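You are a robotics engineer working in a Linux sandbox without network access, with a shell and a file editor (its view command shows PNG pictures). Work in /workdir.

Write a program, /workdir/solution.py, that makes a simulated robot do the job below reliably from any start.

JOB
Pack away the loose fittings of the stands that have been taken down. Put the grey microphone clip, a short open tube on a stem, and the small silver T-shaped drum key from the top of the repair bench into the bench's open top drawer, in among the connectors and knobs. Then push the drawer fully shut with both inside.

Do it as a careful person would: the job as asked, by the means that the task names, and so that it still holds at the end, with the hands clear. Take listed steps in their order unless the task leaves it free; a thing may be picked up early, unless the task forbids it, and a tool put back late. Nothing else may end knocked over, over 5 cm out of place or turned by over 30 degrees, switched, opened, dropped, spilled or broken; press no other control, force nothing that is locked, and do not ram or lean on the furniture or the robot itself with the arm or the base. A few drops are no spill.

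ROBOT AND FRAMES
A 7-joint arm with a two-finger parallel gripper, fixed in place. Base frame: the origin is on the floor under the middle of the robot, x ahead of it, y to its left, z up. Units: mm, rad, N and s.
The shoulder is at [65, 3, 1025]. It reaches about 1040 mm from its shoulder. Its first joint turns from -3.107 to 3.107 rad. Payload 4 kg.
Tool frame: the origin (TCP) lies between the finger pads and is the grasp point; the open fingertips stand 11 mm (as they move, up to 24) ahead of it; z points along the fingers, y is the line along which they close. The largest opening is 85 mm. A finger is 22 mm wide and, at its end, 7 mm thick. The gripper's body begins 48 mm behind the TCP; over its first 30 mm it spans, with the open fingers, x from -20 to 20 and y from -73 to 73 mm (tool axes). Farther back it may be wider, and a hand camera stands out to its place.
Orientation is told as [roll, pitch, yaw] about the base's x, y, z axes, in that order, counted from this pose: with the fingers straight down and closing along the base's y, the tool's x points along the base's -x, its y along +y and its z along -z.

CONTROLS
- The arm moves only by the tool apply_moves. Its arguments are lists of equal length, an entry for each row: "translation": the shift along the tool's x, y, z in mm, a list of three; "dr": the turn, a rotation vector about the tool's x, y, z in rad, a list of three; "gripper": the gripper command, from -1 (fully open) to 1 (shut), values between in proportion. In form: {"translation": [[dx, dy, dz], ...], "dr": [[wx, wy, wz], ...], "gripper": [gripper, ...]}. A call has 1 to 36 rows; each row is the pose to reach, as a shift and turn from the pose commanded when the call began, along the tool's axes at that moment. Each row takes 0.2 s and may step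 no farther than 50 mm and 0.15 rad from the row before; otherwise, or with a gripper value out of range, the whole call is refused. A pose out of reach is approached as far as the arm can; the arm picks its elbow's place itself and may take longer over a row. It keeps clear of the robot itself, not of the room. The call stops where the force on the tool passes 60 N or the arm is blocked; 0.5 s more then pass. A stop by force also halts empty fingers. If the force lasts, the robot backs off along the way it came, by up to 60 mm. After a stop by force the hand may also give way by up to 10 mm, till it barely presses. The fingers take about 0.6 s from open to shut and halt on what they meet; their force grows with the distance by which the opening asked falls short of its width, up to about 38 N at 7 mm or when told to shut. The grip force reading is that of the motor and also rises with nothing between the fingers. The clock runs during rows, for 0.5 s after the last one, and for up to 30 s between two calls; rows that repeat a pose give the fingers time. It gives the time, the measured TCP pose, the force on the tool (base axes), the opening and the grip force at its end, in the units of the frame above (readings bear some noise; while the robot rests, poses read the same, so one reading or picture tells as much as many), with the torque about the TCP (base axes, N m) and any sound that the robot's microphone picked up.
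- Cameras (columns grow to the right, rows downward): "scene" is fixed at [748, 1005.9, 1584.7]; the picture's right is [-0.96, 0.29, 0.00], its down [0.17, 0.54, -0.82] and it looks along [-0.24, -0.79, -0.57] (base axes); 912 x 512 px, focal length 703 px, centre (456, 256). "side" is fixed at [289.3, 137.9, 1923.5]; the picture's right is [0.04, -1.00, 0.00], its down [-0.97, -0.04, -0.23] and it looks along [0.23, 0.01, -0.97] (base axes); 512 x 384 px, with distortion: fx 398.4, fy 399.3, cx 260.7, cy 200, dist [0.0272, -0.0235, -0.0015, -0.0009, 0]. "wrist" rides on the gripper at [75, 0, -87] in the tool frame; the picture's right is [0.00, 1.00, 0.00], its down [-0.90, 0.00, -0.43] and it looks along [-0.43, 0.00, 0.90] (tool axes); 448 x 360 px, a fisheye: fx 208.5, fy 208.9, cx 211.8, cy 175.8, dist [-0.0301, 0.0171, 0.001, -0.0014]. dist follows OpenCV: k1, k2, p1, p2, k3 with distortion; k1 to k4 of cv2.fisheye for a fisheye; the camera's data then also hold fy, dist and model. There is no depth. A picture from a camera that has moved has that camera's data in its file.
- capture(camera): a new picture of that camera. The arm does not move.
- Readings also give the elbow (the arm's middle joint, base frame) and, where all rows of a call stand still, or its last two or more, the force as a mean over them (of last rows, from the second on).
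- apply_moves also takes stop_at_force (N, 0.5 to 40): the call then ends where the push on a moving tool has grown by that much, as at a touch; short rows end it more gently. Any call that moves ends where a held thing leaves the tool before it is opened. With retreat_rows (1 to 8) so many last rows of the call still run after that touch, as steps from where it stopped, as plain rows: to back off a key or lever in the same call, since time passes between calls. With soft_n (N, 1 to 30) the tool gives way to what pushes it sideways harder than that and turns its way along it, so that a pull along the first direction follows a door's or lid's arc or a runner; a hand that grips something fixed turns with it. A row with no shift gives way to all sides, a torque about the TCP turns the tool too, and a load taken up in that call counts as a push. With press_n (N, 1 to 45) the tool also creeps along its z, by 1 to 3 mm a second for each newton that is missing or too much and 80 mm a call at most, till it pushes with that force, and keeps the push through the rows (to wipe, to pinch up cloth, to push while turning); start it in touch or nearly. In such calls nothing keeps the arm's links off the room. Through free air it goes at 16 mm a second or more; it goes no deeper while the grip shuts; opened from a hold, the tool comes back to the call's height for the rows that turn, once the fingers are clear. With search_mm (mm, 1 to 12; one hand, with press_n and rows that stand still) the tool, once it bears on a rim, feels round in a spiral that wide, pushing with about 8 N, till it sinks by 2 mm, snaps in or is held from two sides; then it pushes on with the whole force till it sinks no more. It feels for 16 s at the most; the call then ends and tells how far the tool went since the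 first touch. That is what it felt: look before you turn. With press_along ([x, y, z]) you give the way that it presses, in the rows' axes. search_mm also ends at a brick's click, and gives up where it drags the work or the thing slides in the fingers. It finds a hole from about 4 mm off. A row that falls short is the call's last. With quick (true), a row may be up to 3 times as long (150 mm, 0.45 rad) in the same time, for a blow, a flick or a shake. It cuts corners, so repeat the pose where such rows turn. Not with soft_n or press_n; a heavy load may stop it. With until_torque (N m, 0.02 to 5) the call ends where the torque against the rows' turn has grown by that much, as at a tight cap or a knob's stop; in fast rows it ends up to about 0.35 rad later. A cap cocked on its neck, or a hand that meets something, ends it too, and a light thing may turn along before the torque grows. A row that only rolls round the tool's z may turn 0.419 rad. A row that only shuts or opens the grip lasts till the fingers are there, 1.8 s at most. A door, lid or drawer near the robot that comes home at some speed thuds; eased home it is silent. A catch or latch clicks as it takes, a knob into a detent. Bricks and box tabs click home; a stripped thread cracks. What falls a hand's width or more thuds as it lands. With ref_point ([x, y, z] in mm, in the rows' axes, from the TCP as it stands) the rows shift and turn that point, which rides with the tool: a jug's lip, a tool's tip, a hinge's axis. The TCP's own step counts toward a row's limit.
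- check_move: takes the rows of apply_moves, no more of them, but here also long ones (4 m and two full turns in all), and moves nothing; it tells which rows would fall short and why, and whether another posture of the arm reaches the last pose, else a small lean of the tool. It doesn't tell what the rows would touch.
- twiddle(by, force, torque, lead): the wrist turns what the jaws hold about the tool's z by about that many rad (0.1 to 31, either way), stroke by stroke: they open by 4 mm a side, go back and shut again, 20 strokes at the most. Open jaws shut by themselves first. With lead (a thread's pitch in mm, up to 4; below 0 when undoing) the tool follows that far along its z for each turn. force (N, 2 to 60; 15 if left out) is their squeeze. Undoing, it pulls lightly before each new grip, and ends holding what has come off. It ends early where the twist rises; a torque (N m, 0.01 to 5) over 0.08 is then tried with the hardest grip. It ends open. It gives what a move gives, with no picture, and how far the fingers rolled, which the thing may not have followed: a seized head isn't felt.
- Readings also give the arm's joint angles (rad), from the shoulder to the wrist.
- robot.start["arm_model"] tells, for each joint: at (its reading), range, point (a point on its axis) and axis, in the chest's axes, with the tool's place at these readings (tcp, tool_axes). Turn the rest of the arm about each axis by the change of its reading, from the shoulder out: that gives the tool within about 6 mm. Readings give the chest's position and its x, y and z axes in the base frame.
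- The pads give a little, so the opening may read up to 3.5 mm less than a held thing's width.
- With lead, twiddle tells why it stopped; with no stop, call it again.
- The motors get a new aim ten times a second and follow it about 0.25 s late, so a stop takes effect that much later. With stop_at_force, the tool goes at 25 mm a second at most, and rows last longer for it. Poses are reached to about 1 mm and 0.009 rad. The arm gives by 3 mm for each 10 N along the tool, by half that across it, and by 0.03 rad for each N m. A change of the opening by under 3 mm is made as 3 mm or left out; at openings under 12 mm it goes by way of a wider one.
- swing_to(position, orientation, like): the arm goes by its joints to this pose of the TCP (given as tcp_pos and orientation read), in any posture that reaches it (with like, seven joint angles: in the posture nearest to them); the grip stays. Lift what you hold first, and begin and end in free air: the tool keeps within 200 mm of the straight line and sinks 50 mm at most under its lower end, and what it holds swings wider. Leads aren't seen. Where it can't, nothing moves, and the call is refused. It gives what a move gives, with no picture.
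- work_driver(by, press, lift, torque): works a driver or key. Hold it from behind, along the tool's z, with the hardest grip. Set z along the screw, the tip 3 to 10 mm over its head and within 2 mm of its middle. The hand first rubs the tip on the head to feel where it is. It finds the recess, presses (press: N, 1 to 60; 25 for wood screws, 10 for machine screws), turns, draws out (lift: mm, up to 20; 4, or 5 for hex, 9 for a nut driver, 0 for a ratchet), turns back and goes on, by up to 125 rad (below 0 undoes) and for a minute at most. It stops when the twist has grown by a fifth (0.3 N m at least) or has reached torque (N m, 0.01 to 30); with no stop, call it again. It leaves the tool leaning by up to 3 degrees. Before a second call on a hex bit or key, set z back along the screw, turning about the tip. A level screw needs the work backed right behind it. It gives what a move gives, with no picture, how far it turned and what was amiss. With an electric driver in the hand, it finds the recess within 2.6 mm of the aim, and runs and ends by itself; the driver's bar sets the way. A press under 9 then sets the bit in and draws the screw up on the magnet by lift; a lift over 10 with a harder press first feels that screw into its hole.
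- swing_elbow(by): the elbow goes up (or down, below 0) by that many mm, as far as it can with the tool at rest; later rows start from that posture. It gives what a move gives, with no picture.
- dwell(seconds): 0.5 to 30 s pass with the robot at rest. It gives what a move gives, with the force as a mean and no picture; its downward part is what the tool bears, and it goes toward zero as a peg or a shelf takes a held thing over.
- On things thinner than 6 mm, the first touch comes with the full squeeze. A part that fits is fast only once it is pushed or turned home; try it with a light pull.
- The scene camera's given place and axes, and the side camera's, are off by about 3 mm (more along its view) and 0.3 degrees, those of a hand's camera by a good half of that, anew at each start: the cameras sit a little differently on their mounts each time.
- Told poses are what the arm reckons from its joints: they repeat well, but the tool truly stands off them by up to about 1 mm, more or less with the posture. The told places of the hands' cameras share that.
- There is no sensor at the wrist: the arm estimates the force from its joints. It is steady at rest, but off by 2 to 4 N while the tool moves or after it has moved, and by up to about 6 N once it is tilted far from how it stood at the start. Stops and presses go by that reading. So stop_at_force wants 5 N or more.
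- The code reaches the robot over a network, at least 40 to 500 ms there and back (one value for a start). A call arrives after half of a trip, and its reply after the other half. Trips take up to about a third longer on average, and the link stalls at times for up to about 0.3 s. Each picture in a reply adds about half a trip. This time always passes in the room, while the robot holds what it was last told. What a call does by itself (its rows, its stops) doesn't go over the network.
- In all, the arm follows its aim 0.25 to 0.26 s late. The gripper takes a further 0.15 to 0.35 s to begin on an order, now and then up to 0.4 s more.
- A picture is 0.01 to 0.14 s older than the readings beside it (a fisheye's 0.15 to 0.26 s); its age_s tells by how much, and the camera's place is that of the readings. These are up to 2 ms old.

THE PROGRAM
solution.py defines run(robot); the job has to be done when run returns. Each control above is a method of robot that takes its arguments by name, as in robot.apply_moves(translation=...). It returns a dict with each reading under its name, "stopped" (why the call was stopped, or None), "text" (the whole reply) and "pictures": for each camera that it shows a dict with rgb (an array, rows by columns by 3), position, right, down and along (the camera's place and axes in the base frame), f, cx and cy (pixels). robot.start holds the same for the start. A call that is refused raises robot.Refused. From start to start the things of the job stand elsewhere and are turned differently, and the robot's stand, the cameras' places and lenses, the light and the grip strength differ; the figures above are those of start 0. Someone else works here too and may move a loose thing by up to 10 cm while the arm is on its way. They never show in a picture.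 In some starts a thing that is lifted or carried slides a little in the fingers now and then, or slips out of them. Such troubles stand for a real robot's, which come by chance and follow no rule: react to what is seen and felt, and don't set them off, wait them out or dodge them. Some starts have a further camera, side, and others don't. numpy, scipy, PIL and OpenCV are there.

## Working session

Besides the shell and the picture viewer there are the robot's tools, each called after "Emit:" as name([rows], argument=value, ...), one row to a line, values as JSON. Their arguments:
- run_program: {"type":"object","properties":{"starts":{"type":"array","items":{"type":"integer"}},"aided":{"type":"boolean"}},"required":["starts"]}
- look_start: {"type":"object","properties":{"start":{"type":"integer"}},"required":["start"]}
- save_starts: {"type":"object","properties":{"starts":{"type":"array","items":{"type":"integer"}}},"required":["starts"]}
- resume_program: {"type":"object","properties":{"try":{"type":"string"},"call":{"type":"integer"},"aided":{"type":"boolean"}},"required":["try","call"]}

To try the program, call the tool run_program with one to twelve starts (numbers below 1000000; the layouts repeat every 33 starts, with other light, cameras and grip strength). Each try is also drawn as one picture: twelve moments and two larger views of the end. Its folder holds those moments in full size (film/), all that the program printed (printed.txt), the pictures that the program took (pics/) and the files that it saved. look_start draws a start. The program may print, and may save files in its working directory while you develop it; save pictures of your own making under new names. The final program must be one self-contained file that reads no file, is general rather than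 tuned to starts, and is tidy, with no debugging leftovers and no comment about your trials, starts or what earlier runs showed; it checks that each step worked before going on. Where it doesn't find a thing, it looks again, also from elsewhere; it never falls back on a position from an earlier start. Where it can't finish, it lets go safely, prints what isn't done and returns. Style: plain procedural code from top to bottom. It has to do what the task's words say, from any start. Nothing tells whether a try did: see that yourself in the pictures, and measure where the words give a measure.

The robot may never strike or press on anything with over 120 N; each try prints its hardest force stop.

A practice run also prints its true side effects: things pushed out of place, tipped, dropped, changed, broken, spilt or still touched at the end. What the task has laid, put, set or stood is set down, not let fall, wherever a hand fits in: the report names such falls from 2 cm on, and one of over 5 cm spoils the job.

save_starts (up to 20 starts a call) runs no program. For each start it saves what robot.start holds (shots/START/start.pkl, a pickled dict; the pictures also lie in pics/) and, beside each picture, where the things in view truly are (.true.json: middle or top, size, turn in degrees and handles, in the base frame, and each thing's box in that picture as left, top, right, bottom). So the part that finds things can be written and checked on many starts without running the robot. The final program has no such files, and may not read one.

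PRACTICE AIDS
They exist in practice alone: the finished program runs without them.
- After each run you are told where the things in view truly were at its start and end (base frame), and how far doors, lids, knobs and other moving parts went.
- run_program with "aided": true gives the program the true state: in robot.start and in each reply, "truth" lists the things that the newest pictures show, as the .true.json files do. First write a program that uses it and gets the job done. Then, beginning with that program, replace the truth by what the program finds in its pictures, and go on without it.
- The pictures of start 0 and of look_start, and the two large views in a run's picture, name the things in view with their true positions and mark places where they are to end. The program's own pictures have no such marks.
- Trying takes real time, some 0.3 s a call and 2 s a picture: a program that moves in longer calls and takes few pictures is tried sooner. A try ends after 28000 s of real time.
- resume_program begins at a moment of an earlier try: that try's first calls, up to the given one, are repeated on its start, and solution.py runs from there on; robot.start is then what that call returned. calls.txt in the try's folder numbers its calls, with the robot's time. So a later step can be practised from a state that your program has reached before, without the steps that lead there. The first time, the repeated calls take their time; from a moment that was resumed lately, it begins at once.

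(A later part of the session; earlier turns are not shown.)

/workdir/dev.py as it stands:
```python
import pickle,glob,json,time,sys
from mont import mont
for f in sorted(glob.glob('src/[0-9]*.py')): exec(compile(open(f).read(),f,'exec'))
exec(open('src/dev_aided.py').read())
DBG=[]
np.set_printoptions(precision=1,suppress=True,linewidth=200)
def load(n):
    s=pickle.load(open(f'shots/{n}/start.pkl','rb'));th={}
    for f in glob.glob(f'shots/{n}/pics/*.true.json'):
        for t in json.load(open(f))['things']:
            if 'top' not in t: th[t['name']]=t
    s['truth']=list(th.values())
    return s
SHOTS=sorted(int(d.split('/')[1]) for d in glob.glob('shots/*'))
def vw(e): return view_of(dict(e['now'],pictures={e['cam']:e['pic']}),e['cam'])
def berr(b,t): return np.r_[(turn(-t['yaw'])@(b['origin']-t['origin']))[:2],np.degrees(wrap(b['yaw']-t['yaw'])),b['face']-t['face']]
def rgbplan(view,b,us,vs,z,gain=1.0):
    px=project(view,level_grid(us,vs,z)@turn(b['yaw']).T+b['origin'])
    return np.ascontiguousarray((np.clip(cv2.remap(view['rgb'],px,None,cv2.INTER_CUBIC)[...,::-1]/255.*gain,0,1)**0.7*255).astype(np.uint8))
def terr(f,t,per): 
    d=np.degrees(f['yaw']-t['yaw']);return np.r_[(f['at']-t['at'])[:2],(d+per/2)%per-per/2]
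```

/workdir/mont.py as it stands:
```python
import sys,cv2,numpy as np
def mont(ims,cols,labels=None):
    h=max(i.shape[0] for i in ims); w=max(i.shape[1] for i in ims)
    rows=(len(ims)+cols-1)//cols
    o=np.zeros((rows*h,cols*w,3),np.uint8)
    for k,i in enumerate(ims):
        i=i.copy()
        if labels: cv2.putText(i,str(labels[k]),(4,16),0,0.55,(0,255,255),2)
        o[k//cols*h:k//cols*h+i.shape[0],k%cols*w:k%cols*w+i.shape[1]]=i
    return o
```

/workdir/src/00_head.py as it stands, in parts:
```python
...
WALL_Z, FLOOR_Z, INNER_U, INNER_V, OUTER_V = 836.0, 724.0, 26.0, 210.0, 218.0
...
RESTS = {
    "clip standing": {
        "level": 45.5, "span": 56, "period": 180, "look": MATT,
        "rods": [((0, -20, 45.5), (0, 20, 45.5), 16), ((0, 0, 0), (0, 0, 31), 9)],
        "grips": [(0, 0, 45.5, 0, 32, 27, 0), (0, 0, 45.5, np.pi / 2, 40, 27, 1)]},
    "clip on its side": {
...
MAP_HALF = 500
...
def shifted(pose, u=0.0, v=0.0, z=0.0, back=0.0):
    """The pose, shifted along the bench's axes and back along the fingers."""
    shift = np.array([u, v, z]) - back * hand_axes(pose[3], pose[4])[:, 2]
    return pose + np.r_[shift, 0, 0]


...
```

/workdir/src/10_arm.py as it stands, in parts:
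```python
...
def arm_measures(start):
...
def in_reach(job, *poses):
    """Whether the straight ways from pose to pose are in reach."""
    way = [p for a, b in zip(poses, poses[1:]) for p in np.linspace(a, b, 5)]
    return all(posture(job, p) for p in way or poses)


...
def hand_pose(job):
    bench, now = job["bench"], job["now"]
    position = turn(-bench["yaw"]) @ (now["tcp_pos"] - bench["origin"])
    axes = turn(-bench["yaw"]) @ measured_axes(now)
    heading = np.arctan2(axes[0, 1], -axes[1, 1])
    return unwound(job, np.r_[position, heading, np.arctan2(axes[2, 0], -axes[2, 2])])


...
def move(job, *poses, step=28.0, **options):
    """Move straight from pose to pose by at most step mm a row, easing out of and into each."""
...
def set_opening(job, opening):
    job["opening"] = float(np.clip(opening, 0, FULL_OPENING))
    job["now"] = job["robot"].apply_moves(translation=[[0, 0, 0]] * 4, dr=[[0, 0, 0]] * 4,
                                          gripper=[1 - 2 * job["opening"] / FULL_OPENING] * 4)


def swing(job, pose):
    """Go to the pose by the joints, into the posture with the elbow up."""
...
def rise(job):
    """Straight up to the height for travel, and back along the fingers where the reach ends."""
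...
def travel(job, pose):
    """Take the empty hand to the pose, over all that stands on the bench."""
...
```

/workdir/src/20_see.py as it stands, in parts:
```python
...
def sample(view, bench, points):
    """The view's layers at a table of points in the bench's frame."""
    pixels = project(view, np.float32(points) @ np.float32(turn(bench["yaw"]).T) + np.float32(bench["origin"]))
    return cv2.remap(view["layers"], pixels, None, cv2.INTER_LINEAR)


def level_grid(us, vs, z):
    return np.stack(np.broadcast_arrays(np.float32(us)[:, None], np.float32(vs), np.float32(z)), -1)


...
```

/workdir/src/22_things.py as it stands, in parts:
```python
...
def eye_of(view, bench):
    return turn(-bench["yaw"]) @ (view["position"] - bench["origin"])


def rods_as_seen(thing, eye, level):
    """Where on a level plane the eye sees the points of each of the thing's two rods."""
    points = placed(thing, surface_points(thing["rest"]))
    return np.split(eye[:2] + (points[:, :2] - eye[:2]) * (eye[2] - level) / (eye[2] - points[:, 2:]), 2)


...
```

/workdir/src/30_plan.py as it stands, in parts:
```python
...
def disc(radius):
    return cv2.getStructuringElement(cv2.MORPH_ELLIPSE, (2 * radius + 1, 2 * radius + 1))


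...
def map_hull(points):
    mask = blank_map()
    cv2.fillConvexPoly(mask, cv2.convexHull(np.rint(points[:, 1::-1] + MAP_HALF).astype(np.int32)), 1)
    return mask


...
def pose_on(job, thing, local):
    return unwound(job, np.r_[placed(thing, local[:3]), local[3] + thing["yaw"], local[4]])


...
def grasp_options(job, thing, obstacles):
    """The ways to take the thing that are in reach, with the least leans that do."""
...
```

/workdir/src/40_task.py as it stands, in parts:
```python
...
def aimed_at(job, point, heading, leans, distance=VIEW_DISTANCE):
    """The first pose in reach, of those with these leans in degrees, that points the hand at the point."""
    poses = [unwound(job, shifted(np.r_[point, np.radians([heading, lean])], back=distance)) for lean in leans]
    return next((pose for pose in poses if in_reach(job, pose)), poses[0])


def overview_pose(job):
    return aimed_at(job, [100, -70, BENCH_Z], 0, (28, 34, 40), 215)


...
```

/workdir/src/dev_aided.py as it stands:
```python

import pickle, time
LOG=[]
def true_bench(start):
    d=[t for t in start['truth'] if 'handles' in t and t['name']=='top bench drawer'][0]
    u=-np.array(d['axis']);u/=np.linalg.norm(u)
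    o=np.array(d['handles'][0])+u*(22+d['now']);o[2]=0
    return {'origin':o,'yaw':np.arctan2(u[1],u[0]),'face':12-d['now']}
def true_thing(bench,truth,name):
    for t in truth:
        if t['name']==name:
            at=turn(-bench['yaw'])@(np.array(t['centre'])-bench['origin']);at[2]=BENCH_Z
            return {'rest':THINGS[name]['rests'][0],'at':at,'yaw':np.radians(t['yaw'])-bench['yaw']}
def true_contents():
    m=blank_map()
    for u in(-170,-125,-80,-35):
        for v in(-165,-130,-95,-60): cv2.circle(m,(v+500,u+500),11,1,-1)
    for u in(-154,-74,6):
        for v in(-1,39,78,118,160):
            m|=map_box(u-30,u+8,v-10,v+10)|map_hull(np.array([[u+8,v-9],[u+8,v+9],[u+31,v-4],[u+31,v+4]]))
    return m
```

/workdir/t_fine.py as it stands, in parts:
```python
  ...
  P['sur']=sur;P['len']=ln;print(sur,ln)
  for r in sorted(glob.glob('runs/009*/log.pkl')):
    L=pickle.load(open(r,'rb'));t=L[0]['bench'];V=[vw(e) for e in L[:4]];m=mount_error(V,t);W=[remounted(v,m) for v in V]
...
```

Emit:
run_program(starts=[3305,3317,3318,3319], aided=true)

```text
start 3305: the program ran to its end; ended at 555 s after 396 calls; force stops 0; side effects: none; picture: runs/013_start3305/film.png
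truly, at the start (base frame, mm): microphone clip middle [708.0, 159.0, 931.0], turned 45.0 degrees; top bench drawer top [650.0, 280.0, 724.0], turned -90.0 degrees; drum key middle [821.0, 262.0, 905.0], turned -159.0 degrees; top bench drawer middle [583.0, 280.0, 758.0], slid to 250.0 (shut 0.0, open 400.0)
truly, at the end (base frame, mm): microphone clip middle [708.0, 159.0, 931.0], turned 45.0 degrees; top bench drawer top [650.0, 280.0, 724.0], turned -90.0 degrees; drum key middle [655.0, 220.0, 905.0], turned -153.0 degrees; top bench drawer middle [583.0, 280.0, 758.0], slid to 250.0 (shut 0.0, open 400.0); ceramic fuse middle [735.0, 234.0, 903.0], turned -79.0 degrees; ceramic fuse middle [746.0, 202.0, 903.0], turned -89.0 degrees; ceramic fuse middle [745.0, 255.0, 903.0], turned 76.0 degrees; ceramic fuse middle [736.0, 289.0, 903.0], turned 90.0 degrees; bench rag middle [819.0, 119.0, 902.0], its own corners [[773.0, 67.0, 901.0], [777.0, 65.0, 902.0], [778.0, 68.0, 903.0], [774.0, 69.0, 905.0]], 27% lying open; fuse checker power button middle [758.0, 400.0, 927.0], slid to -0.0 (shut 0.0, open 2.0); fuse checker middle [790.0, 380.0, 914.0], turned -90.0 degrees; cable connector middle [626.0, 278.0, 733.0], turned 7.0 degrees; spare knob middle [585.0, 220.0, 732.0], turned -153.0 degrees; spare knob middle [585.0, 185.0, 732.0], turned -133.0 degrees; spare knob middle [585.0, 150.0, 732.0], turned 166.0 degrees; cable connector middle [626.0, 322.0, 733.0], turned -5.0 degrees
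truly, parts that move: top bench drawer slides from 0 (shut) to 400 (open) mm: 250 at the start, 250 to 250 on the way, 250 at the end; fuse checker power button slides from 0 (shut) to 2 (open) mm: -0 at the start, -0 to -0 on the way, -0 at the end; label printer power button slides from 0 (shut) to 2 (open) mm: -0 at the start, -0 to -0 on the way, -0 at the end; label printer print button slides from 0 (shut) to 2 (open) mm: -0 at the start, -0 to -0 on the way, -0 at the end; label printer lid turns from 0 (shut) to 100 (open) degrees: -0 at the start, -0 to -0 on the way, -0 at the end; valve tester power switch turns from 0 (shut) to 24 (open) degrees: -0 at the start, -0 to -0 on the way, -0 at the end

start 3317: the program ran to its end; ended at 542 s after 402 calls; force stops 0; side effects: none; picture: runs/013_start3317/film.png
truly, at the start (base frame, mm): microphone clip middle [732.0, 131.0, 931.0], turned -106.0 degrees; top bench drawer top [650.0, 330.0, 724.0], turned -90.0 degrees; drum key middle [643.0, 311.0, 905.0], turned -16.0 degrees; top bench drawer middle [583.0, 330.0, 758.0], slid to 250.0 (shut 0.0, open 400.0)
truly, at the end (base frame, mm): microphone clip middle [732.0, 131.0, 931.0], turned -106.0 degrees; top bench drawer top [650.0, 330.0, 724.0], turned -90.0 degrees; drum key middle [656.0, 270.0, 905.0], turned -16.0 degrees; top bench drawer middle [583.0, 330.0, 758.0], slid to 250.0 (shut 0.0, open 400.0); ceramic fuse middle [735.0, 284.0, 903.0], turned -79.0 degrees; ceramic fuse middle [746.0, 252.0, 903.0], turned -89.0 degrees; ceramic fuse middle [745.0, 305.0, 903.0], turned 76.0 degrees; ceramic fuse middle [736.0, 339.0, 903.0], turned 90.0 degrees; bench rag middle [819.0, 169.0, 902.0], its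 own corners [[773.0, 117.0, 901.0], [777.0, 115.0, 902.0], [778.0, 118.0, 903.0], [774.0, 119.0, 905.0]], 27% lying open; fuse checker power button middle [758.0, 450.0, 927.0], slid to -0.0 (shut 0.0, open 2.0); fuse checker middle [790.0, 430.0, 914.0], turned -90.0 degrees; cable connector middle [626.0, 328.0, 733.0], turned 7.0 degrees; spare knob middle [585.0, 270.0, 732.0], turned -153.0 degrees; spare knob middle [585.0, 235.0, 732.0], turned -133.0 degrees; spare knob middle [585.0, 200.0, 732.0], turned 166.0 degrees; cable connector middle [626.0, 372.0, 733.0], turned -5.0 degrees
truly, parts that move: top bench drawer slides from 0 (shut) to 400 (open) mm: 250 at the start, 250 to 250 on the way, 250 at the end; fuse checker power button slides from 0 (shut) to 2 (open) mm: -0 at the start, -0 to -0 on the way, -0 at the end

start 3318: the program ran to its end; ended at 534 s after 393 calls; force stops 0; side effects: bench fuse was pushed out of place; picture: runs/013_start3318/film.png
truly, at the start (base frame, mm): microphone clip middle [588.0, 323.0, 931.0], turned 161.0 degrees; top bench drawer top [600.0, 230.0, 724.0], turned -90.0 degrees; drum key middle [767.0, 195.0, 905.0], turned 8.0 degrees; top bench drawer middle [533.0, 230.0, 758.0], slid to 250.0 (shut 0.0, open 400.0); spare knob middle [445.0, 65.0, 732.0], turned -175.0 degrees; spare knob middle [400.0, 65.0, 732.0], turned 125.0 degrees
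truly, at the end (base frame, mm): microphone clip middle [588.0, 323.0, 931.0], turned 161.0 degrees; top bench drawer top [600.0, 230.0, 724.0], turned -90.0 degrees; drum key middle [606.0, 40.0, 905.0], turned 2.0 degrees; top bench drawer middle [533.0, 230.0, 758.0], slid to 250.0 (shut 0.0, open 400.0); ceramic fuse middle [582.0, 11.0, 903.0], turned 103.0 degrees; ceramic fuse middle [685.0, 184.0, 903.0], turned -79.0 degrees; bench rag middle [769.0, 69.0, 902.0], its own corners [[723.0, 17.0, 901.0], [727.0, 15.0, 902.0], [728.0, 18.0, 903.0], [724.0, 19.0, 905.0]], 27% lying open; ceramic fuse middle [695.0, 205.0, 903.0], turned 76.0 degrees; ceramic fuse middle [686.0, 239.0, 903.0], turned 90.0 degrees; spare knob middle [535.0, 65.0, 732.0], turned 32.0 degrees; spare knob middle [535.0, 100.0, 732.0], turned 166.0 degrees; spare knob middle [490.0, 65.0, 732.0], turned 97.0 degrees; spare knob middle [535.0, 135.0, 732.0], turned -133.0 degrees; spare knob middle [490.0, 100.0, 732.0], turned 179.0 degrees; spare knob middle [535.0, 170.0, 732.0], turned -153.0 degrees; spare knob middle [490.0, 135.0, 732.0], turned 1.0 degrees
truly, parts that move: top bench drawer slides from 0 (shut) to 400 (open) mm: 250 at the start, 250 to 250 on the way, 250 at the end; fuse checker power button slides from 0 (shut) to 2 (open) mm: -0 at the start, -0 to -0 on the way, -0 at the end; label printer power button slides from 0 (shut) to 2 (open) mm: -0 at the start, -0 to -0 on the way, -0 at the end; label printer print button slides from 0 (shut) to 2 (open) mm: -0 at the start, -0 to -0 on the way, -0 at the end; label printer lid turns from 0 (shut) to 100 (open) degrees: -0 at the start, -0 to -0 on the way, -0 at the end; valve tester power switch turns from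 0 (shut) to 24 (open) degrees: -0 at the start, -0 to -0 on the way, -0 at the end

start 3319: the program ran to its end; ended at 544 s after 389 calls; force stops 0; side effects: none; picture: runs/013_start3319/film.png
truly, at the start (base frame, mm): microphone clip middle [661.0, 248.0, 931.0], turned 122.0 degrees; top bench drawer top [650.0, 280.0, 724.0], turned -90.0 degrees; drum key middle [814.0, 231.0, 905.0], turned -144.0 degrees; top bench drawer middle [583.0, 280.0, 758.0], slid to 250.0 (shut 0.0, open 400.0); spare knob middle [450.0, 115.0, 732.0], turned 125.0 degrees; spare knob middle [450.0, 150.0, 732.0], turned -113.0 degrees
truly, at the end (base frame, mm): microphone clip middle [661.0, 248.0, 931.0], turned 122.0 degrees; top bench drawer top [650.0, 280.0, 724.0], turned -90.0 degrees; drum key middle [655.0, 91.0, 905.0], turned -152.0 degrees; top bench drawer middle [583.0, 280.0, 758.0], slid to 250.0 (shut 0.0, open 400.0); ceramic fuse middle [746.0, 202.0, 903.0], turned -89.0 degrees; ceramic fuse middle [735.0, 234.0, 903.0], turned -79.0 degrees; bench rag middle [819.0, 119.0, 902.0], its own corners [[773.0, 67.0, 901.0], [777.0, 65.0, 902.0], [778.0, 68.0, 903.0], [774.0, 69.0, 905.0]], 27% lying open; ceramic fuse middle [745.0, 254.0, 903.0], turned 78.0 degrees; ceramic fuse middle [735.0, 264.0, 903.0], turned 86.0 degrees; spare knob middle [585.0, 115.0, 732.0], turned 32.0 degrees; spare knob middle [585.0, 150.0, 732.0], turned 166.0 degrees; spare knob middle [585.0, 185.0, 732.0], turned -133.0 degrees; spare knob middle [540.0, 115.0, 732.0], turned 97.0 degrees; spare knob middle [540.0, 150.0, 732.0], turned 179.0 degrees; spare knob middle [585.0, 220.0, 732.0], turned -153.0 degrees; spare knob middle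 [540.0, 185.0, 732.0], turned 1.0 degrees
truly, parts that move: top bench drawer slides from 0 (shut) to 400 (open) mm: 250 at the start, 250 to 250 on the way, 250 at the end; fuse checker power button slides from 0 (shut) to 2 (open) mm: -0 at the start, -0 to -0 on the way, -0 at the end; label printer power button slides from 0 (shut) to 2 (open) mm: -0 at the start, -0 to -0 on the way, -0 at the end; label printer print button slides from 0 (shut) to 2 (open) mm: -0 at the start, -0 to -0 on the way, -0 at the end; label printer lid turns from 0 (shut) to 100 (open) degrees: -0 at the start, -0 to -0 on the way, -0 at the end
```

```bash
cd /workdir; for r in runs/013*; do echo $r; cut -d' ' -f2,3,5- $r/out.txt | sed 's/dz//g; s/lean/L/' | sort -s -k1,1 | tr '\n' '|' | sed 's/|w4\([26]\)/\nw4\1/g; s/|w10/\nw10/g' | awk '{k=$1; $1=""; a[k]=a[k] " |" $0} END{for(k in a) print k, a[k]}'; done
```

```text
runs/013_start3305
w10  | L25 -23/t1 -22/t0 -23/t0 | L0 -20/t5 -20/t5 -19/t5 | L0 -20/t6 -20/t6 -19/t6 | L0 -20/t6 -20/t6 -20/t6 | L0 -21/t5 -20/t5 -20/t5 | L0 -20/t6 -20/t6 -20/t6 | L0 -20/t7 -20/t7 -20/t7
w42  | L0 -48/t4 -47/t7 [0.7s] LOST | L0 -18/t6 -18/t6 -17/t6 | L0 -18/t6 -18/t6 -18/t6 | L0 -19/t6 -18/t7 -18/t7 | L0 -18/t6 -18/t6 -19/t6 | L0 -18/t6 -17/t3 -17/t3 | L0 -18/t7 -18/t7 -19/t7 | L0 -20/t6 -20/t6 -20/t6 | L0 -20/t6 -19/t6 -20/t6 | L0 -19/t7 -18/t7 -18/t6 | L0 -18/t7 -18/t7 -18/t7 | L0 -18/t7 -18/t7 -18/t7
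w46  | L0 -17/t6 -18/t7 -18/t6 | L0 -17/t7 -17/t7 -17/t7 | L0 -17/t7 -17/t7 -17/t7 | L0 -17/t6 -46/t7 [2.1s] -37/t7 LOST | L0 -18/t7 -18/t7 -18/t7 | L0 -18/t7 -18/t7 -18/t7|
runs/013_start3317
w10  | L0 -20/t2 -20/t2 -20/t2 | L10 -22/t7 -22/t6 -21/t6 | L10 -21/t5 -21/t5 -21/t5 | L10 -22/t5 -22/t6 -22/t5 | L10 -22/t5 -21/t5 -21/t5 | L10 -22/t7 -22/t7 -23/t7 | L10 -21/t5 -21/t5 -21/t5
w42  | L10 -21/t6 -20/t6 -20/t6 | L10 -21/t6 -20/t6 -21/t6 | L10 -20/t6 -20/t7 -20/t6 | L10 -21/t6 -21/t6 -20/t7 | L10 -19/t6 -20/t6 -19/t6 | L10 -20/t7 -20/t7 -20/t7 | L10 -20/t6 -20/t7 -20/t6 | L10 -19/t6 -20/t6 -19/t6 | L10 -20/t7 -20/t7 -20/t7 | L10 -19/t7 -19/t7 -19/t7 | L10 -20/t7 -21/t7 -19/t7 | L10 -20/t7 -20/t7 -19/t7
w46  | L10 -18/t6 -18/t6 -19/t6 | L10 -19/t5 -19/t5 -19/t5 | L10 -20/t7 -19/t7 -20/t7 | L10 -18/t7 -19/t6 -19/t6 | L10 -20/t6 -19/t6 -20/t6 | L10 -19/t7 -20/t7 -20/t7|
runs/013_start3318
w10  | L10 -52/t7 [1.5s] LOST | L10 -21/t2 -22/t1 -21/t1 | L0 -20/t5 -20/t5 -20/t6 | L0 -20/t6 -20/t6 -20/t6 | L0 -20/t5 -20/t5 -19/t5 | L0 -20/t6 -21/t6 -20/t5 | L0 -20/t5 -20/t5 -20/t4 | L0 -20/t6 -20/t6 -20/t6
w42  | L10 -20/t6 -49/t7 [3.1s] LOST | L0 -18/t7 -18/t7 -18/t7 | L0 -18/t8 -18/t8 -18/t11 | L0 -17/t6 -17/t5 -18/t6 | L0 -19/t7 -18/t7 -19/t7 | L0 -19/t6 -19/t6 -19/t6 | L0 -18/t7 -19/t7 -18/t7 | L0 -18/t6 -19/t6 -19/t7 | L0 -18/t6 -18/t6 -18/t6 | L0 -19/t7 -18/t6 -18/t6 | L0 -18/t6 -18/t6 -18/t7 | L0 -18/t7 -17/t7 -18/t7
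w46  | L0 -18/t8 -21/t9 -22/t9 | L0 -18/t7 -18/t7 -18/t7 | L0 -18/t4 -17/t4 -18/t4 | L0 -18/t8 -18/t8 -19/t8 | L0 -18/t7 -18/t7 -18/t7|
runs/013_start3319
w10  | L0 -50/t7 [1.6s] LOST | L0 -20/t7 -20/t7 -20/t6 | L0 -20/t6 -21/t7 -21/t6 | L0 -21/t4 -20/t5 -20/t5 | L0 -21/t7 -20/t8 -20/t8 | L0 -20/t6 -20/t6 -20/t6
w42  | L18 LOST | L18 -21/t5 -22/t5 -21/t6 | L0 -18/t7 -19/t7 -18/t7 | L0 -18/t7 -18/t7 -18/t7 | L0 -19/t7 -18/t7 -19/t7 | L0 -19/t6 -19/t6 -19/t6 | L0 -18/t7 -18/t7 -18/t7 | L0 -18/t7 -18/t7 -18/t7 | L0 -18/t7 -18/t8 -17/t7 | L0 -17/t14 -17/t13 -17/t14 | L0 -16/t5 -17/t5 -17/t5 | L0 -20/t7 -19/t7 -19/t7 | L0 -18/t7 -18/t7 -18/t7
w46  | L0 -17/t7 -18/t7 -17/t7 | L0 -19/t7 -18/t7 -18/t7 | L0 -18/t7 -18/t7 -18/t7 | L0 -18/t7 -20/t8 -20/t8 | L0 -18/t7 -18/t6 -18/t7 | L0 -18/t7 -17/t7 -17/t7|
```

```bash
cd /workdir; cat > src/dev_drop.py <<'E'

def run(robot):
    out=open('out.txt','w')
    def pr(*a): print(*a,file=out,flush=True)
    job={"robot":robot,"now":robot.start,"arm":arm_measures(robot.start),"opening":85.0,"mount":np.zeros(6),"packed":{}}
    job['bench']=b=true_bench(robot.start)
    known={};LOG=[]
    def truth(name):
        r=robot.capture(camera='wrist')
        for t in r['truth']: known[t['name']]=t
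        LOG.append({'tag':name,'cam':'wrist','pic':r['pictures']['wrist'],'truth':r['truth'],'now':{a:c for a,c in job['now'].items() if a not in('pictures','truth','arm_model')},'bench':b})
        return true_thing(b,list(known.values()),name)
    def state(name):
        x=truth(name);t=known[name];return '%s dz%.0f z%.0f t%d'%(np.round(x['at'][:2]),t['centre'][2]-job['now']['tcp_pos'][2],t['centre'][2],t['tilt'])
    swing(job,overview_pose(job))
    name='drum key' if truth('drum key')['at'][0]<150 else 'microphone clip'
    for k in range(22):
        key=truth(name)
        for _ in range(2):
            o=grasp_options(job,key,[])[0]
            job['opening']=70
            travel(job,shifted(pose_on(job,key,o['local']),back=50)) if k==0 or abs(pose_on(job,key,o['local'])[3]-hand_pose(job)[3])>3 else move(job,shifted(pose_on(job,key,o['local']),back=50))
            k2=truth(name)
            if np.linalg.norm(k2['at']-key['at'])<3: break
            key=k2
        g=pose_on(job,key,o['local']);job['opening']=o['width']+20
        move(job,shifted(g,back=4),step=12);move(job,g,step=2,stop_at_force=9);set_opening(job,0)
        line=[name,'w%d lean%d'%(o['width'],np.degrees(g[4]))];t0=job['now']['t']
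        g2=pose_on(job,dict(key,at=np.array([-115.,-35,900])),o['local'])
        ok=move(job,shifted(g,z=25),shifted(g2,z=25),shifted(g2,z=-70))
        ok=ok and move(job,shifted(g2,z=-60),step=1) and job['now']['width']>5
        ok=ok and move(job,shifted(g2,z=25),shifted(g,z=25)) and job['now']['width']>5
        line.append(state(name))
        if not ok or known[name]['centre'][2]<910:
            pr('LOST after %.1f'%(job['now']['t']-t0),np.round(hand_pose(job)[:3]),*line,job['now']['text'].split('\n')[-3:])
            if known[name]['centre'][2]<800 or known[name]['tilt']>20: break
        elif move(job,shifted(g,z=12),step=5,stop_at_force=7): move(job,shifted(g,z=-2),step=2,stop_at_force=6)
        set_opening(job,o['width']+15);move(job,shifted(hand_pose(job),z=45))
        pr('t%.0f'%job['now']['t'],*line)
    job['opening']=85;rise(job);LOG[:]=[]
    swing(job,overview_pose(job));job['now']=robot.dwell(seconds=.5);pr(state(name))
    for heading,leans in ((90,(5,15,25,35)),(0,(30,20,40)),(-90,(0,-10,-20,-30))):
        travel(job,aimed_at(job,[-120,-10,FLOOR_Z+10],heading,leans));job['now']=robot.dwell(seconds=.5);truth(name)
    rise(job);pickle.dump(LOG,open('log.pkl','wb'))
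E
cat src/00_head.py src/10_arm.py src/20_see.py src/22_things.py src/30_plan.py src/40_task.py src/dev_aided.py src/dev_drop.py > solution.py
```

```text
(no output)
```

Emit:
run_program(starts=[3305,3313,3317,3318], aided=true)

```text
start 3305: the program ran to its end; ended at 586 s after 326 calls; force stops 0; side effects: none; picture: runs/014_start3305/film.png
truly, at the start (base frame, mm): microphone clip middle [708.0, 159.0, 931.0], turned 45.0 degrees; top bench drawer top [650.0, 280.0, 724.0], turned -90.0 degrees; drum key middle [821.0, 262.0, 905.0], turned -159.0 degrees; top bench drawer middle [583.0, 280.0, 758.0], slid to 250.0 (shut 0.0, open 400.0)
truly, at the end (base frame, mm): microphone clip middle [724.0, 147.0, 931.0], turned 46.0 degrees; top bench drawer top [650.0, 280.0, 724.0], turned -90.0 degrees; drum key middle [821.0, 262.0, 905.0], turned -159.0 degrees; top bench drawer middle [583.0, 280.0, 758.0], slid to 250.0 (shut 0.0, open 400.0); ceramic fuse middle [736.0, 289.0, 903.0], turned 90.0 degrees; ceramic fuse middle [735.0, 234.0, 903.0], turned -79.0 degrees; ceramic fuse middle [745.0, 255.0, 903.0], turned 76.0 degrees; ceramic fuse middle [746.0, 202.0, 903.0], turned -89.0 degrees; cable connector middle [466.0, 278.0, 733.0], turned 6.0 degrees; cable connector middle [546.0, 282.0, 733.0], turned -5.0 degrees; spare knob middle [495.0, 220.0, 732.0], turned -159.0 degrees; cable connector middle [466.0, 318.0, 733.0], turned 6.0 degrees; cable connector middle [546.0, 323.0, 733.0], turned -3.0 degrees; spare knob middle [540.0, 220.0, 732.0], turned 136.0 degrees; spare knob middle [450.0, 220.0, 732.0], turned 102.0 degrees; spare knob middle [495.0, 185.0, 732.0], turned 179.0 degrees
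truly, parts that move: top bench drawer slides from 0 (shut) to 400 (open) mm: 250 at the start, 250 to 250 on the way, 250 at the end; fuse checker power button slides from 0 (shut) to 2 (open) mm: -0 at the start, -0 to -0 on the way, -0 at the end; label printer print button slides from 0 (shut) to 2 (open) mm: -0 at the start, -0 to -0 on the way, -0 at the end; label printer power button slides from 0 (shut) to 2 (open) mm: -0 at the start, -0 to -0 on the way, -0 at the end

start 3313: the program ran to its end; ended at 475 s after 250 calls; force stops 0; side effects: spare knob tipped; drum key was dropped, not set down; drum key was let fall 19 cm into its place; picture: runs/014_start3313/film.png
truly, at the start (base frame, mm): microphone clip middle [692.0, 142.0, 931.0], turned -24.0 degrees; top bench drawer top [600.0, 330.0, 724.0], turned -90.0 degrees; drum key middle [595.0, 264.0, 905.0], turned 127.0 degrees; top bench drawer middle [533.0, 330.0, 758.0], slid to 250.0 (shut 0.0, open 400.0)
truly, at the end (base frame, mm): microphone clip middle [692.0, 142.0, 931.0], turned -24.0 degrees; top bench drawer top [600.0, 330.0, 724.0], turned -90.0 degrees; drum key middle [524.0, 211.0, 729.0], turned -78.0 degrees; top bench drawer middle [533.0, 330.0, 758.0], slid to 250.0 (shut 0.0, open 400.0); ceramic fuse middle [686.0, 339.0, 903.0], turned 90.0 degrees; ceramic fuse middle [685.0, 284.0, 903.0], turned -79.0 degrees; ceramic fuse middle [695.0, 305.0, 903.0], turned 76.0 degrees; ceramic fuse middle [696.0, 252.0, 903.0], turned -89.0 degrees; cable connector middle [416.0, 328.0, 733.0], turned 6.0 degrees; cable connector middle [496.0, 332.0, 733.0], turned -5.0 degrees; spare knob middle [445.0, 270.0, 732.0], turned -159.0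 degrees; cable connector middle [416.0, 368.0, 733.0], turned 6.0 degrees; cable connector middle [496.0, 373.0, 733.0], turned -3.0 degrees; spare knob middle [400.0, 270.0, 732.0], turned 102.0 degrees; cable connector middle [416.0, 408.0, 733.0], turned 7.0 degrees; cable connector middle [496.0, 408.0, 733.0], turned 8.0 degrees
truly, parts that move: top bench drawer slides from 0 (shut) to 400 (open) mm: 250 at the start, 250 to 250 on the way, 250 at the end; fuse checker power button slides from 0 (shut) to 2 (open) mm: -0 at the start, -0 to -0 on the way, -0 at the end

start 3317: the program ran to its end; ended at 206 s after 121 calls; force stops 0; side effects: drum key was dropped, not set down; drum key was let fall 20 cm into its place; picture: runs/014_start3317/film.png
truly, at the start (base frame, mm): microphone clip middle [732.0, 131.0, 931.0], turned -106.0 degrees; top bench drawer top [650.0, 330.0, 724.0], turned -90.0 degrees; drum key middle [643.0, 311.0, 905.0], turned -16.0 degrees; top bench drawer middle [583.0, 330.0, 758.0], slid to 250.0 (shut 0.0, open 400.0)
truly, at the end (base frame, mm): microphone clip middle [732.0, 131.0, 931.0], turned -106.0 degrees; top bench drawer top [650.0, 330.0, 724.0], turned -90.0 degrees; drum key middle [577.0, 302.0, 732.0], turned -21.0 degrees; top bench drawer middle [583.0, 330.0, 758.0], slid to 250.0 (shut 0.0, open 400.0); ceramic fuse middle [736.0, 339.0, 903.0], turned 90.0 degrees; ceramic fuse middle [735.0, 284.0, 903.0], turned -79.0 degrees; ceramic fuse middle [745.0, 305.0, 903.0], turned 76.0 degrees; ceramic fuse middle [746.0, 252.0, 903.0], turned -89.0 degrees; cable connector middle [466.0, 328.0, 733.0], turned 6.0 degrees; cable connector middle [545.0, 333.0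, 733.0], turned -5.0 degrees; spare knob middle [495.0, 270.0, 732.0], turned -159.0 degrees; cable connector middle [466.0, 368.0, 733.0], turned 6.0 degrees; cable connector middle [546.0, 373.0, 733.0], turned -3.0 degrees; spare knob middle [540.0, 270.0, 732.0], turned 136.0 degrees; spare knob middle [450.0, 270.0, 732.0], turned 102.0 degrees; spare knob middle [495.0, 235.0, 732.0], turned 179.0 degrees
truly, parts that move: top bench drawer slides from 0 (shut) to 400 (open) mm: 250 at the start, 250 to 250 on the way, 250 at the end; fuse checker power button slides from 0 (shut) to 2 (open) mm: -0 at the start, -0 to -0 on the way, -0 at the end

start 3318: the program ran to its end; ended at 550 s after 326 calls; force stops 0; side effects: none; picture: runs/014_start3318/film.png
truly, at the start (base frame, mm): microphone clip middle [588.0, 323.0, 931.0], turned 161.0 degrees; top bench drawer top [600.0, 230.0, 724.0], turned -90.0 degrees; drum key middle [767.0, 195.0, 905.0], turned 8.0 degrees; top bench drawer middle [533.0, 230.0, 758.0], slid to 250.0 (shut 0.0, open 400.0); spare knob middle [445.0, 65.0, 732.0], turned -175.0 degrees; spare knob middle [400.0, 65.0, 732.0], turned 125.0 degrees
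truly, at the end (base frame, mm): microphone clip middle [593.0, 327.0, 931.0], turned 162.0 degrees; top bench drawer top [600.0, 230.0, 724.0], turned -90.0 degrees; drum key middle [767.0, 195.0, 905.0], turned 8.0 degrees; top bench drawer middle [533.0, 230.0, 758.0], slid to 250.0 (shut 0.0, open 400.0); ceramic fuse middle [686.0, 239.0, 903.0], turned 90.0 degrees; ceramic fuse middle [685.0, 184.0, 903.0], turned -79.0 degrees; ceramic fuse middle [695.0, 205.0, 903.0], turned 76.0 degrees; ceramic fuse middle [696.0, 152.0, 903.0], turned -89.0 degrees; cable connector middle [416.0, 228.0, 733.0], turned 6.0 degrees; cable connector middle [496.0, 232.0, 733.0], turned -5.0 degrees; spare knob middle [445.0, 170.0, 732.0], turned -159.0 degrees; cable connector middle [416.0, 268.0, 733.0], turned 6.0 degrees; cable connector middle [496.0, 273.0, 733.0], turned -3.0 degrees; spare knob middle [490.0, 170.0, 732.0], turned 136.0 degrees; spare knob middle [400.0, 170.0, 732.0], turned 102.0 degrees; spare knob middle [445.0, 135.0, 732.0], turned 179.0 degrees
truly, parts that move: top bench drawer slides from 0 (shut) to 400 (open) mm: 250 at the start, 250 to 250 on the way, 250 at the end; fuse checker power button slides from 0 (shut) to 2 (open) mm: -0 at the start, -0 to -0 on the way, -0 at the end
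```

```bash
cd /workdir; for r in runs/014*; do echo $r; head -1 $r/out.txt; grep -v LOST $r/out.txt | grep -o 'dz[-0-9]*' | tr '\n' ' '; echo; grep LOST $r/out.txt | cut -c1-400; tail -1 $r/out.txt; done
```

```text
runs/014_start3305
t35 microphone clip w32 lean10 [  87. -122.] dz-22 z956 t0
dz-22 dz-23 dz-22 dz-22 dz-22 dz-29 dz-20 dz-21 dz-25 dz-27 dz-22 dz-27 dz-22 dz-22 dz-22 dz-21 dz-28 dz-26 dz-29 dz-24 dz-21 dz-26 dz-159 
[ 104. -133.] dz-159 z931 t0
runs/014_start3313
t36 drum key w10 lean0 [ 24. -66.] dz-20 z930 t1
dz-20 dz-20 dz-19 dz-20 dz-23 dz-19 dz-20 dz-21 dz-20 dz-25 dz-20 dz-20 dz-20 dz-20 dz-20 dz-21 dz-361 
LOST after 2.5 [-101.  -41.  949.] drum key w10 lean0 [ -46. -119.] dz-220 z729 t7 ['chest axes: [[1.0, 0.0, 0.0], [0.0, 1.0, 0.0], [0.0, 0.0, 1.0]]', 'heard: thud', 'stopped in row 9: the held thing left the tool; the commanded pose is now the measured one']
[ -46. -119.] dz-361 z729 t7
runs/014_start3317
LOST after 1.6 [-19. -23. 950.] drum key w10 lean0 [ 18. -19.] dz-45 z905 t7 ['chest position: [0.2, -0.0, 1024.8]', 'chest axes: [[1.0, 0.0, -0.0001], [0.0, 1.0, 0.0], [0.0001, 0.0, 1.0]]', 'stopped in row 6: the held thing left the tool; the commanded pose is now the measured one']
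dz-45 dz-18 dz-20 dz-19 dz-20 dz-20 dz-21 dz-357 
LOST after 1.6 [-19. -23. 950.] drum key w10 lean0 [ 18. -19.] dz-45 z905 t7 ['chest position: [0.2, -0.0, 1024.8]', 'chest axes: [[1.0, 0.0, -0.0001], [0.0, 1.0, 0.0], [0.0001, 0.0, 1.0]]', 'stopped in row 6: the held thing left the tool; the commanded pose is now the measured one']
LOST after 2.2 [-97. -32. 951.] drum key w10 lean0 [-41. -24.] dz-218 z733 t151 ['chest axes: [[1.0, 0.0, 0.0], [0.0, 1.0, 0.0], [0.0, 0.0, 1.0]]', 'heard: thud', 'stopped in row 9: the held thing left the tool; the commanded pose is now the measured one']
[-43. -28.] dz-357 z732 t158
runs/014_start3318
t34 microphone clip w32 lean0 [18. 92.] dz-26 z949 t0
dz-26 dz-20 dz-20 dz-30 dz-20 dz-22 dz-22 dz-20 dz-26 dz-23 dz-30 dz-24 dz-30 dz-22 dz-25 dz-20 dz-29 dz-25 dz-20 dz-20 dz-28 dz-27 dz-159 
[23. 97.] dz-159 z931 t0
```

```bash
cd /workdir; cat > src/dev_slide.py <<'E'

def run(robot):
    job={"robot":robot,"now":robot.start,"arm":arm_measures(robot.start),"opening":85.0,"mount":np.zeros(6),"packed":{}}
    job['bench']=b=true_bench(robot.start)
    known={};LOG=[];rng=np.random.default_rng(int(robot.start['tcp_pos'][0]))
    def truth(name,tag=None,**k):
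        job['now']=robot.dwell(seconds=.5);r=robot.capture(camera='wrist')
        for t in r['truth']: known[t['name']]=t
        if tag: LOG.append({'tag':tag,'cam':'wrist','pic':r['pictures']['wrist'],'truth':[known[name]],'now':{a:c for a,c in job['now'].items() if a not in('pictures','truth','arm_model')},'bench':b,**k})
        return true_thing(b,list(known.values()),name)
    swing(job,overview_pose(job))
    for k in range(20):
        name='microphone clip' if k%4==0 else 'drum key'
        if k%4<2: travel(job,overview_pose(job))
        key=truth(name);w=[32,42,46,10 if k%8==3 else 42][k%4]
        for _ in range(2):
            opts=[o for o in grasp_options(job,key,[]) if o['width']==w] or grasp_options(job,key,[])
            o=opts[rng.integers(len(opts))]
            job['opening']=80
            travel(job,shifted(pose_on(job,key,o['local']),back=75))
            k2=truth(name)
            if np.linalg.norm(k2['at']-key['at'])<3: break
            key=k2
        g=pose_on(job,key,o['local']);job['opening']=o['width']+16
        move(job,shifted(g,back=4),step=12);move(job,g,step=2,stop_at_force=9);set_opening(job,0)
        truth(name,'grip',thing=key,width=o['width'])
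        move(job,shifted(g,z=15),step=8);truth(name,'lift')
        move(job,shifted(g,z=22),shifted(g,z=15),step=2);truth(name,'later')
        g2=pose_on(job,dict(key,yaw=key['yaw']+rng.uniform(-.7,.7)),o['local'])
        if not in_reach(job,g,g2): g2=g
        if job['now']['width']>5:
            move(job,shifted(g2,z=15));move(job,shifted(g2,z=-2),step=2,stop_at_force=6)
        set_opening(job,o['width']+15);move(job,shifted(hand_pose(job),z=45))
    rise(job);pickle.dump(LOG,open('log.pkl','wb'))
E
cat src/00_head.py src/10_arm.py src/20_see.py src/22_things.py src/30_plan.py src/40_task.py src/dev_aided.py src/dev_slide.py > solution.py
```

```text
(no output)
```

Emit:
run_program(starts=[3305,3313,3317,3318], aided=true)

```text
start 3305: the program ran to its end; ended at 604 s after 436 calls; force stops 0; side effects: none; picture: runs/015_start3305/film.png
truly, at the start (base frame, mm): microphone clip middle [708.0, 159.0, 931.0], turned 45.0 degrees; top bench drawer top [650.0, 280.0, 724.0], turned -90.0 degrees; drum key middle [821.0, 262.0, 905.0], turned -159.0 degrees; top bench drawer middle [583.0, 280.0, 758.0], slid to 250.0 (shut 0.0, open 400.0)
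truly, at the end (base frame, mm): microphone clip middle [663.0, 86.0, 931.0], turned 45.0 degrees; top bench drawer top [650.0, 280.0, 724.0], turned -90.0 degrees; drum key middle [830.0, 262.0, 905.0], turned -180.0 degrees; top bench drawer middle [583.0, 280.0, 758.0], slid to 250.0 (shut 0.0, open 400.0); ceramic fuse middle [745.0, 255.0, 903.0], turned 76.0 degrees; ceramic fuse middle [736.0, 289.0, 903.0], turned 90.0 degrees; ceramic fuse middle [735.0, 234.0, 903.0], turned -79.0 degrees; ceramic fuse middle [746.0, 202.0, 903.0], turned -89.0 degrees; fuse checker middle [790.0, 380.0, 914.0], turned -90.0 degrees; label printer power button middle [980.0, 240.0, 973.0], slid to -0.0 (shut 0.0, open 2.0); fuse checker power button middle [758.0, 400.0, 927.0], slid to -0.0 (shut 0.0, open 2.0); bench rag middle [819.0, 119.0, 902.0], its own corners [[773.0, 67.0, 901.0], [777.0, 65.0, 902.0], [778.0, 68.0, 903.0], [774.0, 69.0, 905.0]], 27% lying open; label printer print button middle [980.0, 165.0, 973.0], slid to -0.0 (shut 0.0, open 2.0); label printer middle [1023.0, 200.0, 935.0], turned -90.0 degrees; label printer lid middle [1072.0, 200.0, 974.0], turned to -0.0 degrees (shut 0.0, open 100.0); valve tester power switch middle [1014.0, 465.0, 1013.0], turned to -0.0 degrees (shut 0.0, open 24.0)
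truly, parts that move: top bench drawer slides from 0 (shut) to 400 (open) mm: 250 at the start, 250 to 250 on the way, 250 at the end; fuse checker power button slides from 0 (shut) to 2 (open) mm: -0 at the start, -0 to -0 on the way, -0 at the end; label printer print button slides from 0 (shut) to 2 (open) mm: -0 at the start, -0 to -0 on the way, -0 at the end; label printer power button slides from 0 (shut) to 2 (open) mm: -0 at the start, -0 to -0 on the way, -0 at the end; label printer lid turns from 0 (shut) to 100 (open) degrees: -0 at the start, -0 to -0 on the way, -0 at the end; valve tester power switch turns from 0 (shut) to 24 (open) degrees: -0 at the start, -0 to -0 on the way, -0 at the end

start 3313: the program ran to its end; ended at 695 s after 431 calls; force stops 0; side effects: none; picture: runs/015_start3313/film.png
truly, at the start (base frame, mm): microphone clip middle [692.0, 142.0, 931.0], turned -24.0 degrees; top bench drawer top [600.0, 330.0, 724.0], turned -90.0 degrees; drum key middle [595.0, 264.0, 905.0], turned 127.0 degrees; top bench drawer middle [533.0, 330.0, 758.0], slid to 250.0 (shut 0.0, open 400.0)
truly, at the end (base frame, mm): microphone clip middle [691.0, 142.0, 931.0], turned 19.0 degrees; top bench drawer top [600.0, 330.0, 724.0], turned -90.0 degrees; drum key middle [592.0, 256.0, 905.0], turned 136.0 degrees; top bench drawer middle [533.0, 330.0, 758.0], slid to 250.0 (shut 0.0, open 400.0); ceramic fuse middle [685.0, 284.0, 903.0], turned -79.0 degrees; ceramic fuse middle [696.0, 252.0, 903.0], turned -89.0 degrees; ceramic fuse middle [695.0, 305.0, 903.0], turned 76.0 degrees; ceramic fuse middle [686.0, 339.0, 903.0], turned 90.0 degrees; bench rag middle [769.0, 169.0, 902.0], its own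 corners [[723.0, 117.0, 901.0], [727.0, 115.0, 902.0], [728.0, 118.0, 903.0], [724.0, 119.0, 905.0]], 27% lying open; fuse checker power button middle [708.0, 450.0, 927.0], slid to -0.0 (shut 0.0, open 2.0); fuse checker middle [740.0, 430.0, 914.0], turned -90.0 degrees; spare knob middle [535.0, 270.0, 732.0], turned -153.0 degrees; spare knob middle [535.0, 235.0, 732.0], turned -133.0 degrees; cable connector middle [576.0, 328.0, 733.0], turned 7.0 degrees; spare knob middle [535.0, 200.0, 732.0], turned 166.0 degrees; spare knob middle [490.0, 270.0, 732.0], turned 136.0 degrees
truly, parts that move: top bench drawer slides from 0 (shut) to 400 (open) mm: 250 at the start, 250 to 250 on the way, 250 at the end; fuse checker power button slides from 0 (shut) to 2 (open) mm: -0 at the start, -0 to -0 on the way, -0 at the end; label printer print button slides from 0 (shut) to 2 (open) mm: -0 at the start, -0 to -0 on the way, -0 at the end; label printer power button slides from 0 (shut) to 2 (open) mm: -0 at the start, -0 to -0 on the way, -0 at the end

start 3317: the program ran to its end; ended at 570 s after 430 calls; force stops 0; side effects: none; picture: runs/015_start3317/film.png
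truly, at the start (base frame, mm): microphone clip middle [732.0, 131.0, 931.0], turned -106.0 degrees; top bench drawer top [650.0, 330.0, 724.0], turned -90.0 degrees; drum key middle [643.0, 311.0, 905.0], turned -16.0 degrees; top bench drawer middle [583.0, 330.0, 758.0], slid to 250.0 (shut 0.0, open 400.0)
truly, at the end (base frame, mm): microphone clip middle [734.0, 131.0, 931.0], turned -73.0 degrees; top bench drawer top [650.0, 330.0, 724.0], turned -90.0 degrees; drum key middle [663.0, 241.0, 905.0], turned 166.0 degrees; top bench drawer middle [583.0, 330.0, 758.0], slid to 250.0 (shut 0.0, open 400.0); ceramic fuse middle [746.0, 252.0, 903.0], turned -89.0 degrees; ceramic fuse middle [735.0, 284.0, 903.0], turned -79.0 degrees; ceramic fuse middle [745.0, 305.0, 903.0], turned 76.0 degrees; ceramic fuse middle [736.0, 339.0, 903.0], turned 90.0 degrees; bench rag middle [819.0, 169.0, 902.0], its own corners [[773.0, 117.0, 901.0], [777.0, 115.0, 902.0], [778.0, 118.0, 903.0], [774.0, 119.0, 905.0]], 27% lying open; fuse checker power button middle [758.0, 450.0, 927.0], slid to -0.0 (shut 0.0, open 2.0); fuse checker middle [790.0, 430.0, 914.0], turned -90.0 degrees; spare knob middle [585.0, 235.0, 732.0], turned -133.0 degrees; spare knob middle [585.0, 270.0, 732.0], turned -153.0 degrees; cable connector middle [626.0, 328.0, 733.0], turned 7.0 degrees; spare knob middle [585.0, 200.0, 732.0], turned 166.0 degrees; spare knob middle [585.0, 165.0, 732.0], turned 32.0 degrees
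truly, parts that move: top bench drawer slides from 0 (shut) to 400 (open) mm: 250 at the start, 250 to 250 on the way, 250 at the end; fuse checker power button slides from 0 (shut) to 2 (open) mm: -0 at the start, -0 to -0 on the way, -0 at the end; label printer print button slides from 0 (shut) to 2 (open) mm: -0 at the start, -0 to -0 on the way, -0 at the end; label printer power button slides from 0 (shut) to 2 (open) mm: -0 at the start, -0 to -0 on the way, -0 at the end

start 3318: the program ran to its end; ended at 563 s after 429 calls; force stops 0; side effects: none; picture: runs/015_start3318/film.png
truly, at the start (base frame, mm): microphone clip middle [588.0, 323.0, 931.0], turned 161.0 degrees; top bench drawer top [600.0, 230.0, 724.0], turned -90.0 degrees; drum key middle [767.0, 195.0, 905.0], turned 8.0 degrees; top bench drawer middle [533.0, 230.0, 758.0], slid to 250.0 (shut 0.0, open 400.0); spare knob middle [445.0, 65.0, 732.0], turned -175.0 degrees; spare knob middle [400.0, 65.0, 732.0], turned 125.0 degrees
truly, at the end (base frame, mm): microphone clip middle [617.0, 279.0, 931.0], turned 160.0 degrees; top bench drawer top [600.0, 230.0, 724.0], turned -90.0 degrees; drum key middle [772.0, 196.0, 905.0], turned -113.0 degrees; top bench drawer middle [533.0, 230.0, 758.0], slid to 250.0 (shut 0.0, open 400.0); ceramic fuse middle [695.0, 205.0, 903.0], turned 76.0 degrees; ceramic fuse middle [685.0, 184.0, 903.0], turned -79.0 degrees; ceramic fuse middle [696.0, 152.0, 903.0], turned -89.0 degrees; ceramic fuse middle [686.0, 239.0, 903.0], turned 90.0 degrees; label printer power button middle [930.0, 190.0, 973.0], slid to -0.0 (shut 0.0, open 2.0); fuse checker middle [740.0, 330.0, 914.0], turned -90.0 degrees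; bench rag middle [769.0, 69.0, 902.0], its own corners [[723.0, 17.0, 901.0], [727.0, 15.0, 902.0], [728.0, 18.0, 903.0], [724.0, 19.0, 905.0]], 27% lying open; fuse checker power button middle [708.0, 350.0, 927.0], slid to -0.0 (shut 0.0, open 2.0); label printer print button middle [930.0, 115.0, 973.0], slid to -0.0 (shut 0.0, open 2.0); label printer middle [973.0, 150.0, 935.0], turned -90.0 degrees; label printer lid middle [1022.0, 150.0, 974.0], turned to -0.0 degrees (shut 0.0, open 100.0); valve tester power switch middle [964.0, 415.0, 1013.0], turned to -0.0 degrees (shut 0.0, open 24.0)
truly, parts that move: top bench drawer slides from 0 (shut) to 400 (open) mm: 250 at the start, 250 to 250 on the way, 250 at the end; fuse checker power button slides from 0 (shut) to 2 (open) mm: -0 at the start, -0 to -0 on the way, -0 at the end; label printer power button slides from 0 (shut) to 2 (open) mm: -0 at the start, -0 to -0 on the way, -0 at the end; label printer print button slides from 0 (shut) to 2 (open) mm: -0 at the start, -0 to -0 on the way, -0 at the end; label printer lid turns from 0 (shut) to 100 (open) degrees: -0 at the start, -0 to -0 on the way, -0 at the end; valve tester power switch turns from 0 (shut) to 24 (open) degrees: -0 at the start, -0 to -0 on the way, -0 at the end
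```

```bash
cd /workdir; cat > t_slide.py <<'E'
exec(open('dev.py').read())
def slide(bench, thing, before, after):
    level, line = thing["at"][2] + RESTS[thing["rest"]]["level"], np.arange(-45, 45)
    own = cv2.dilate(silhouette(thing, eye_of(before, bench), level), disc(2))
    u, v = np.rint(thing["at"][:2]).astype(int)
    own = own[np.ix_(u + line + MAP_HALF, v + line + MAP_HALF)]
    def edges(view, drop):
        plan = sample(dict(before, layers=view["layers"]), bench, level_grid(u + line, v + line, level - drop))
        change = np.dstack(np.gradient(plan[..., 0]) + np.gradient(plan[..., 1]))
        change /= np.linalg.norm(change, axis=2, keepdims=True) + 0.05
        change = change[(own > 0)] * (cv2.erode(plan[..., 3],np.ones((3,3)))[own > 0, None] > 0.99)
        return change.ravel() / (np.linalg.norm(change) + 1e-6)
    likeness = [edges(before, 0) @ edges(after, drop) for drop in range(13)]
    return np.array(likeness)
def silhouette(thing, eye, level):
    return np.max([map_hull(flat) for flat in rods_as_seen(thing, eye, level)], axis=0)
rows=[]
for r in sorted(glob.glob('runs/015*')):
    L=pickle.load(open(r+'/log.pkl','rb'))
    for i in range(0,len(L),3):
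        g=L[i];dz0=g['truth'][0]['centre'][2]-g['now']['tcp_pos'][2]
        for j in (1,2):
            e=L[i+j];t=e['truth'][0];d=dz0-(t['centre'][2]-e['now']['tcp_pos'][2])
            if g['now']['width']<3 or e['now']['width']<3: 
                print(r[-4:],i,j,'w',g['width'],'LOST',g['now']['width'],e['now']['width']);break
            k=slide(g['bench'],g['thing'],vw(g),vw(e))
            rows.append((g['width'],round(d,1),t['tilt']-g['truth'][0]['tilt'],k.argmax(),round(k.max(),2),round(k[0],2),r[-4:],i,j))
for w in (10,42,46,32):
    R=[x for x in rows if x[0]==w];calm=[x for x in R if abs(x[1])<1.5 and abs(x[2])<4]
    print(w,'calm',len(calm),'argmax',np.bincount([x[3] for x in calm]),'k0',np.percentile([x[5] for x in calm],[0,10,50,100]).round(2).tolist())
    for x in R:
        if x not in calm or x[3]>0 or x[5]<0.6: print('   ',*x[1:])
E
timeout 500 python3 -u t_slide.py
```

```text
3313 15 1 w 42 LOST 42.4 0.0
3317 9 1 w 10 LOST 9.6 0.0
3317 15 1 w 42 LOST 0.0 0.0
3317 33 1 w 10 LOST 9.6 0.0
3318 18 1 w 46 LOST 45.9 0.0
3318 24 1 w 32 LOST 0.0 0.0
10 calm 18 argmax [14  4] k0 [0.72, 0.74, 0.82, 0.89]
    -0.1 1 1 0.76 0.74 3305 33 1
    -0.8 0 1 0.77 0.75 3305 33 2
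    0.3 1 1 0.88 0.88 3305 57 1
    -0.1 0 1 0.83 0.83 3313 9 2
42 calm 58 argmax [57  1] k0 [0.59, 0.69, 0.81, 0.91]
    1.1 -3 1 0.79 0.79 3305 39 2
    0.0 0 0 0.59 0.59 3313 21 2
46 calm 34 argmax [32  2] k0 [0.52, 0.57, 0.75, 0.87]
    0.0 0 0 0.57 0.57 3313 42 1
    -0.2 0 0 0.55 0.55 3313 42 2
    0.0 0 0 0.58 0.58 3313 54 1
    -0.4 0 1 0.52 0.52 3317 30 1
    -0.4 1 1 0.54 0.53 3317 30 2
32 calm 37 argmax [35  2] k0 [0.52, 0.65, 0.9, 0.97]
    1.0 0 1 0.9 0.88 3305 12 1
    1.2 0 1 0.9 0.88 3305 12 2
    5.6 0 4 0.84 0.67 3305 48 2
    0.6 1 0 0.58 0.58 3317 0 1
    0.4 1 0 0.52 0.52 3317 0 2
    0.6 0 0 0.57 0.57 3317 36 1
    0.4 0 0 0.57 0.57 3317 36 2
```

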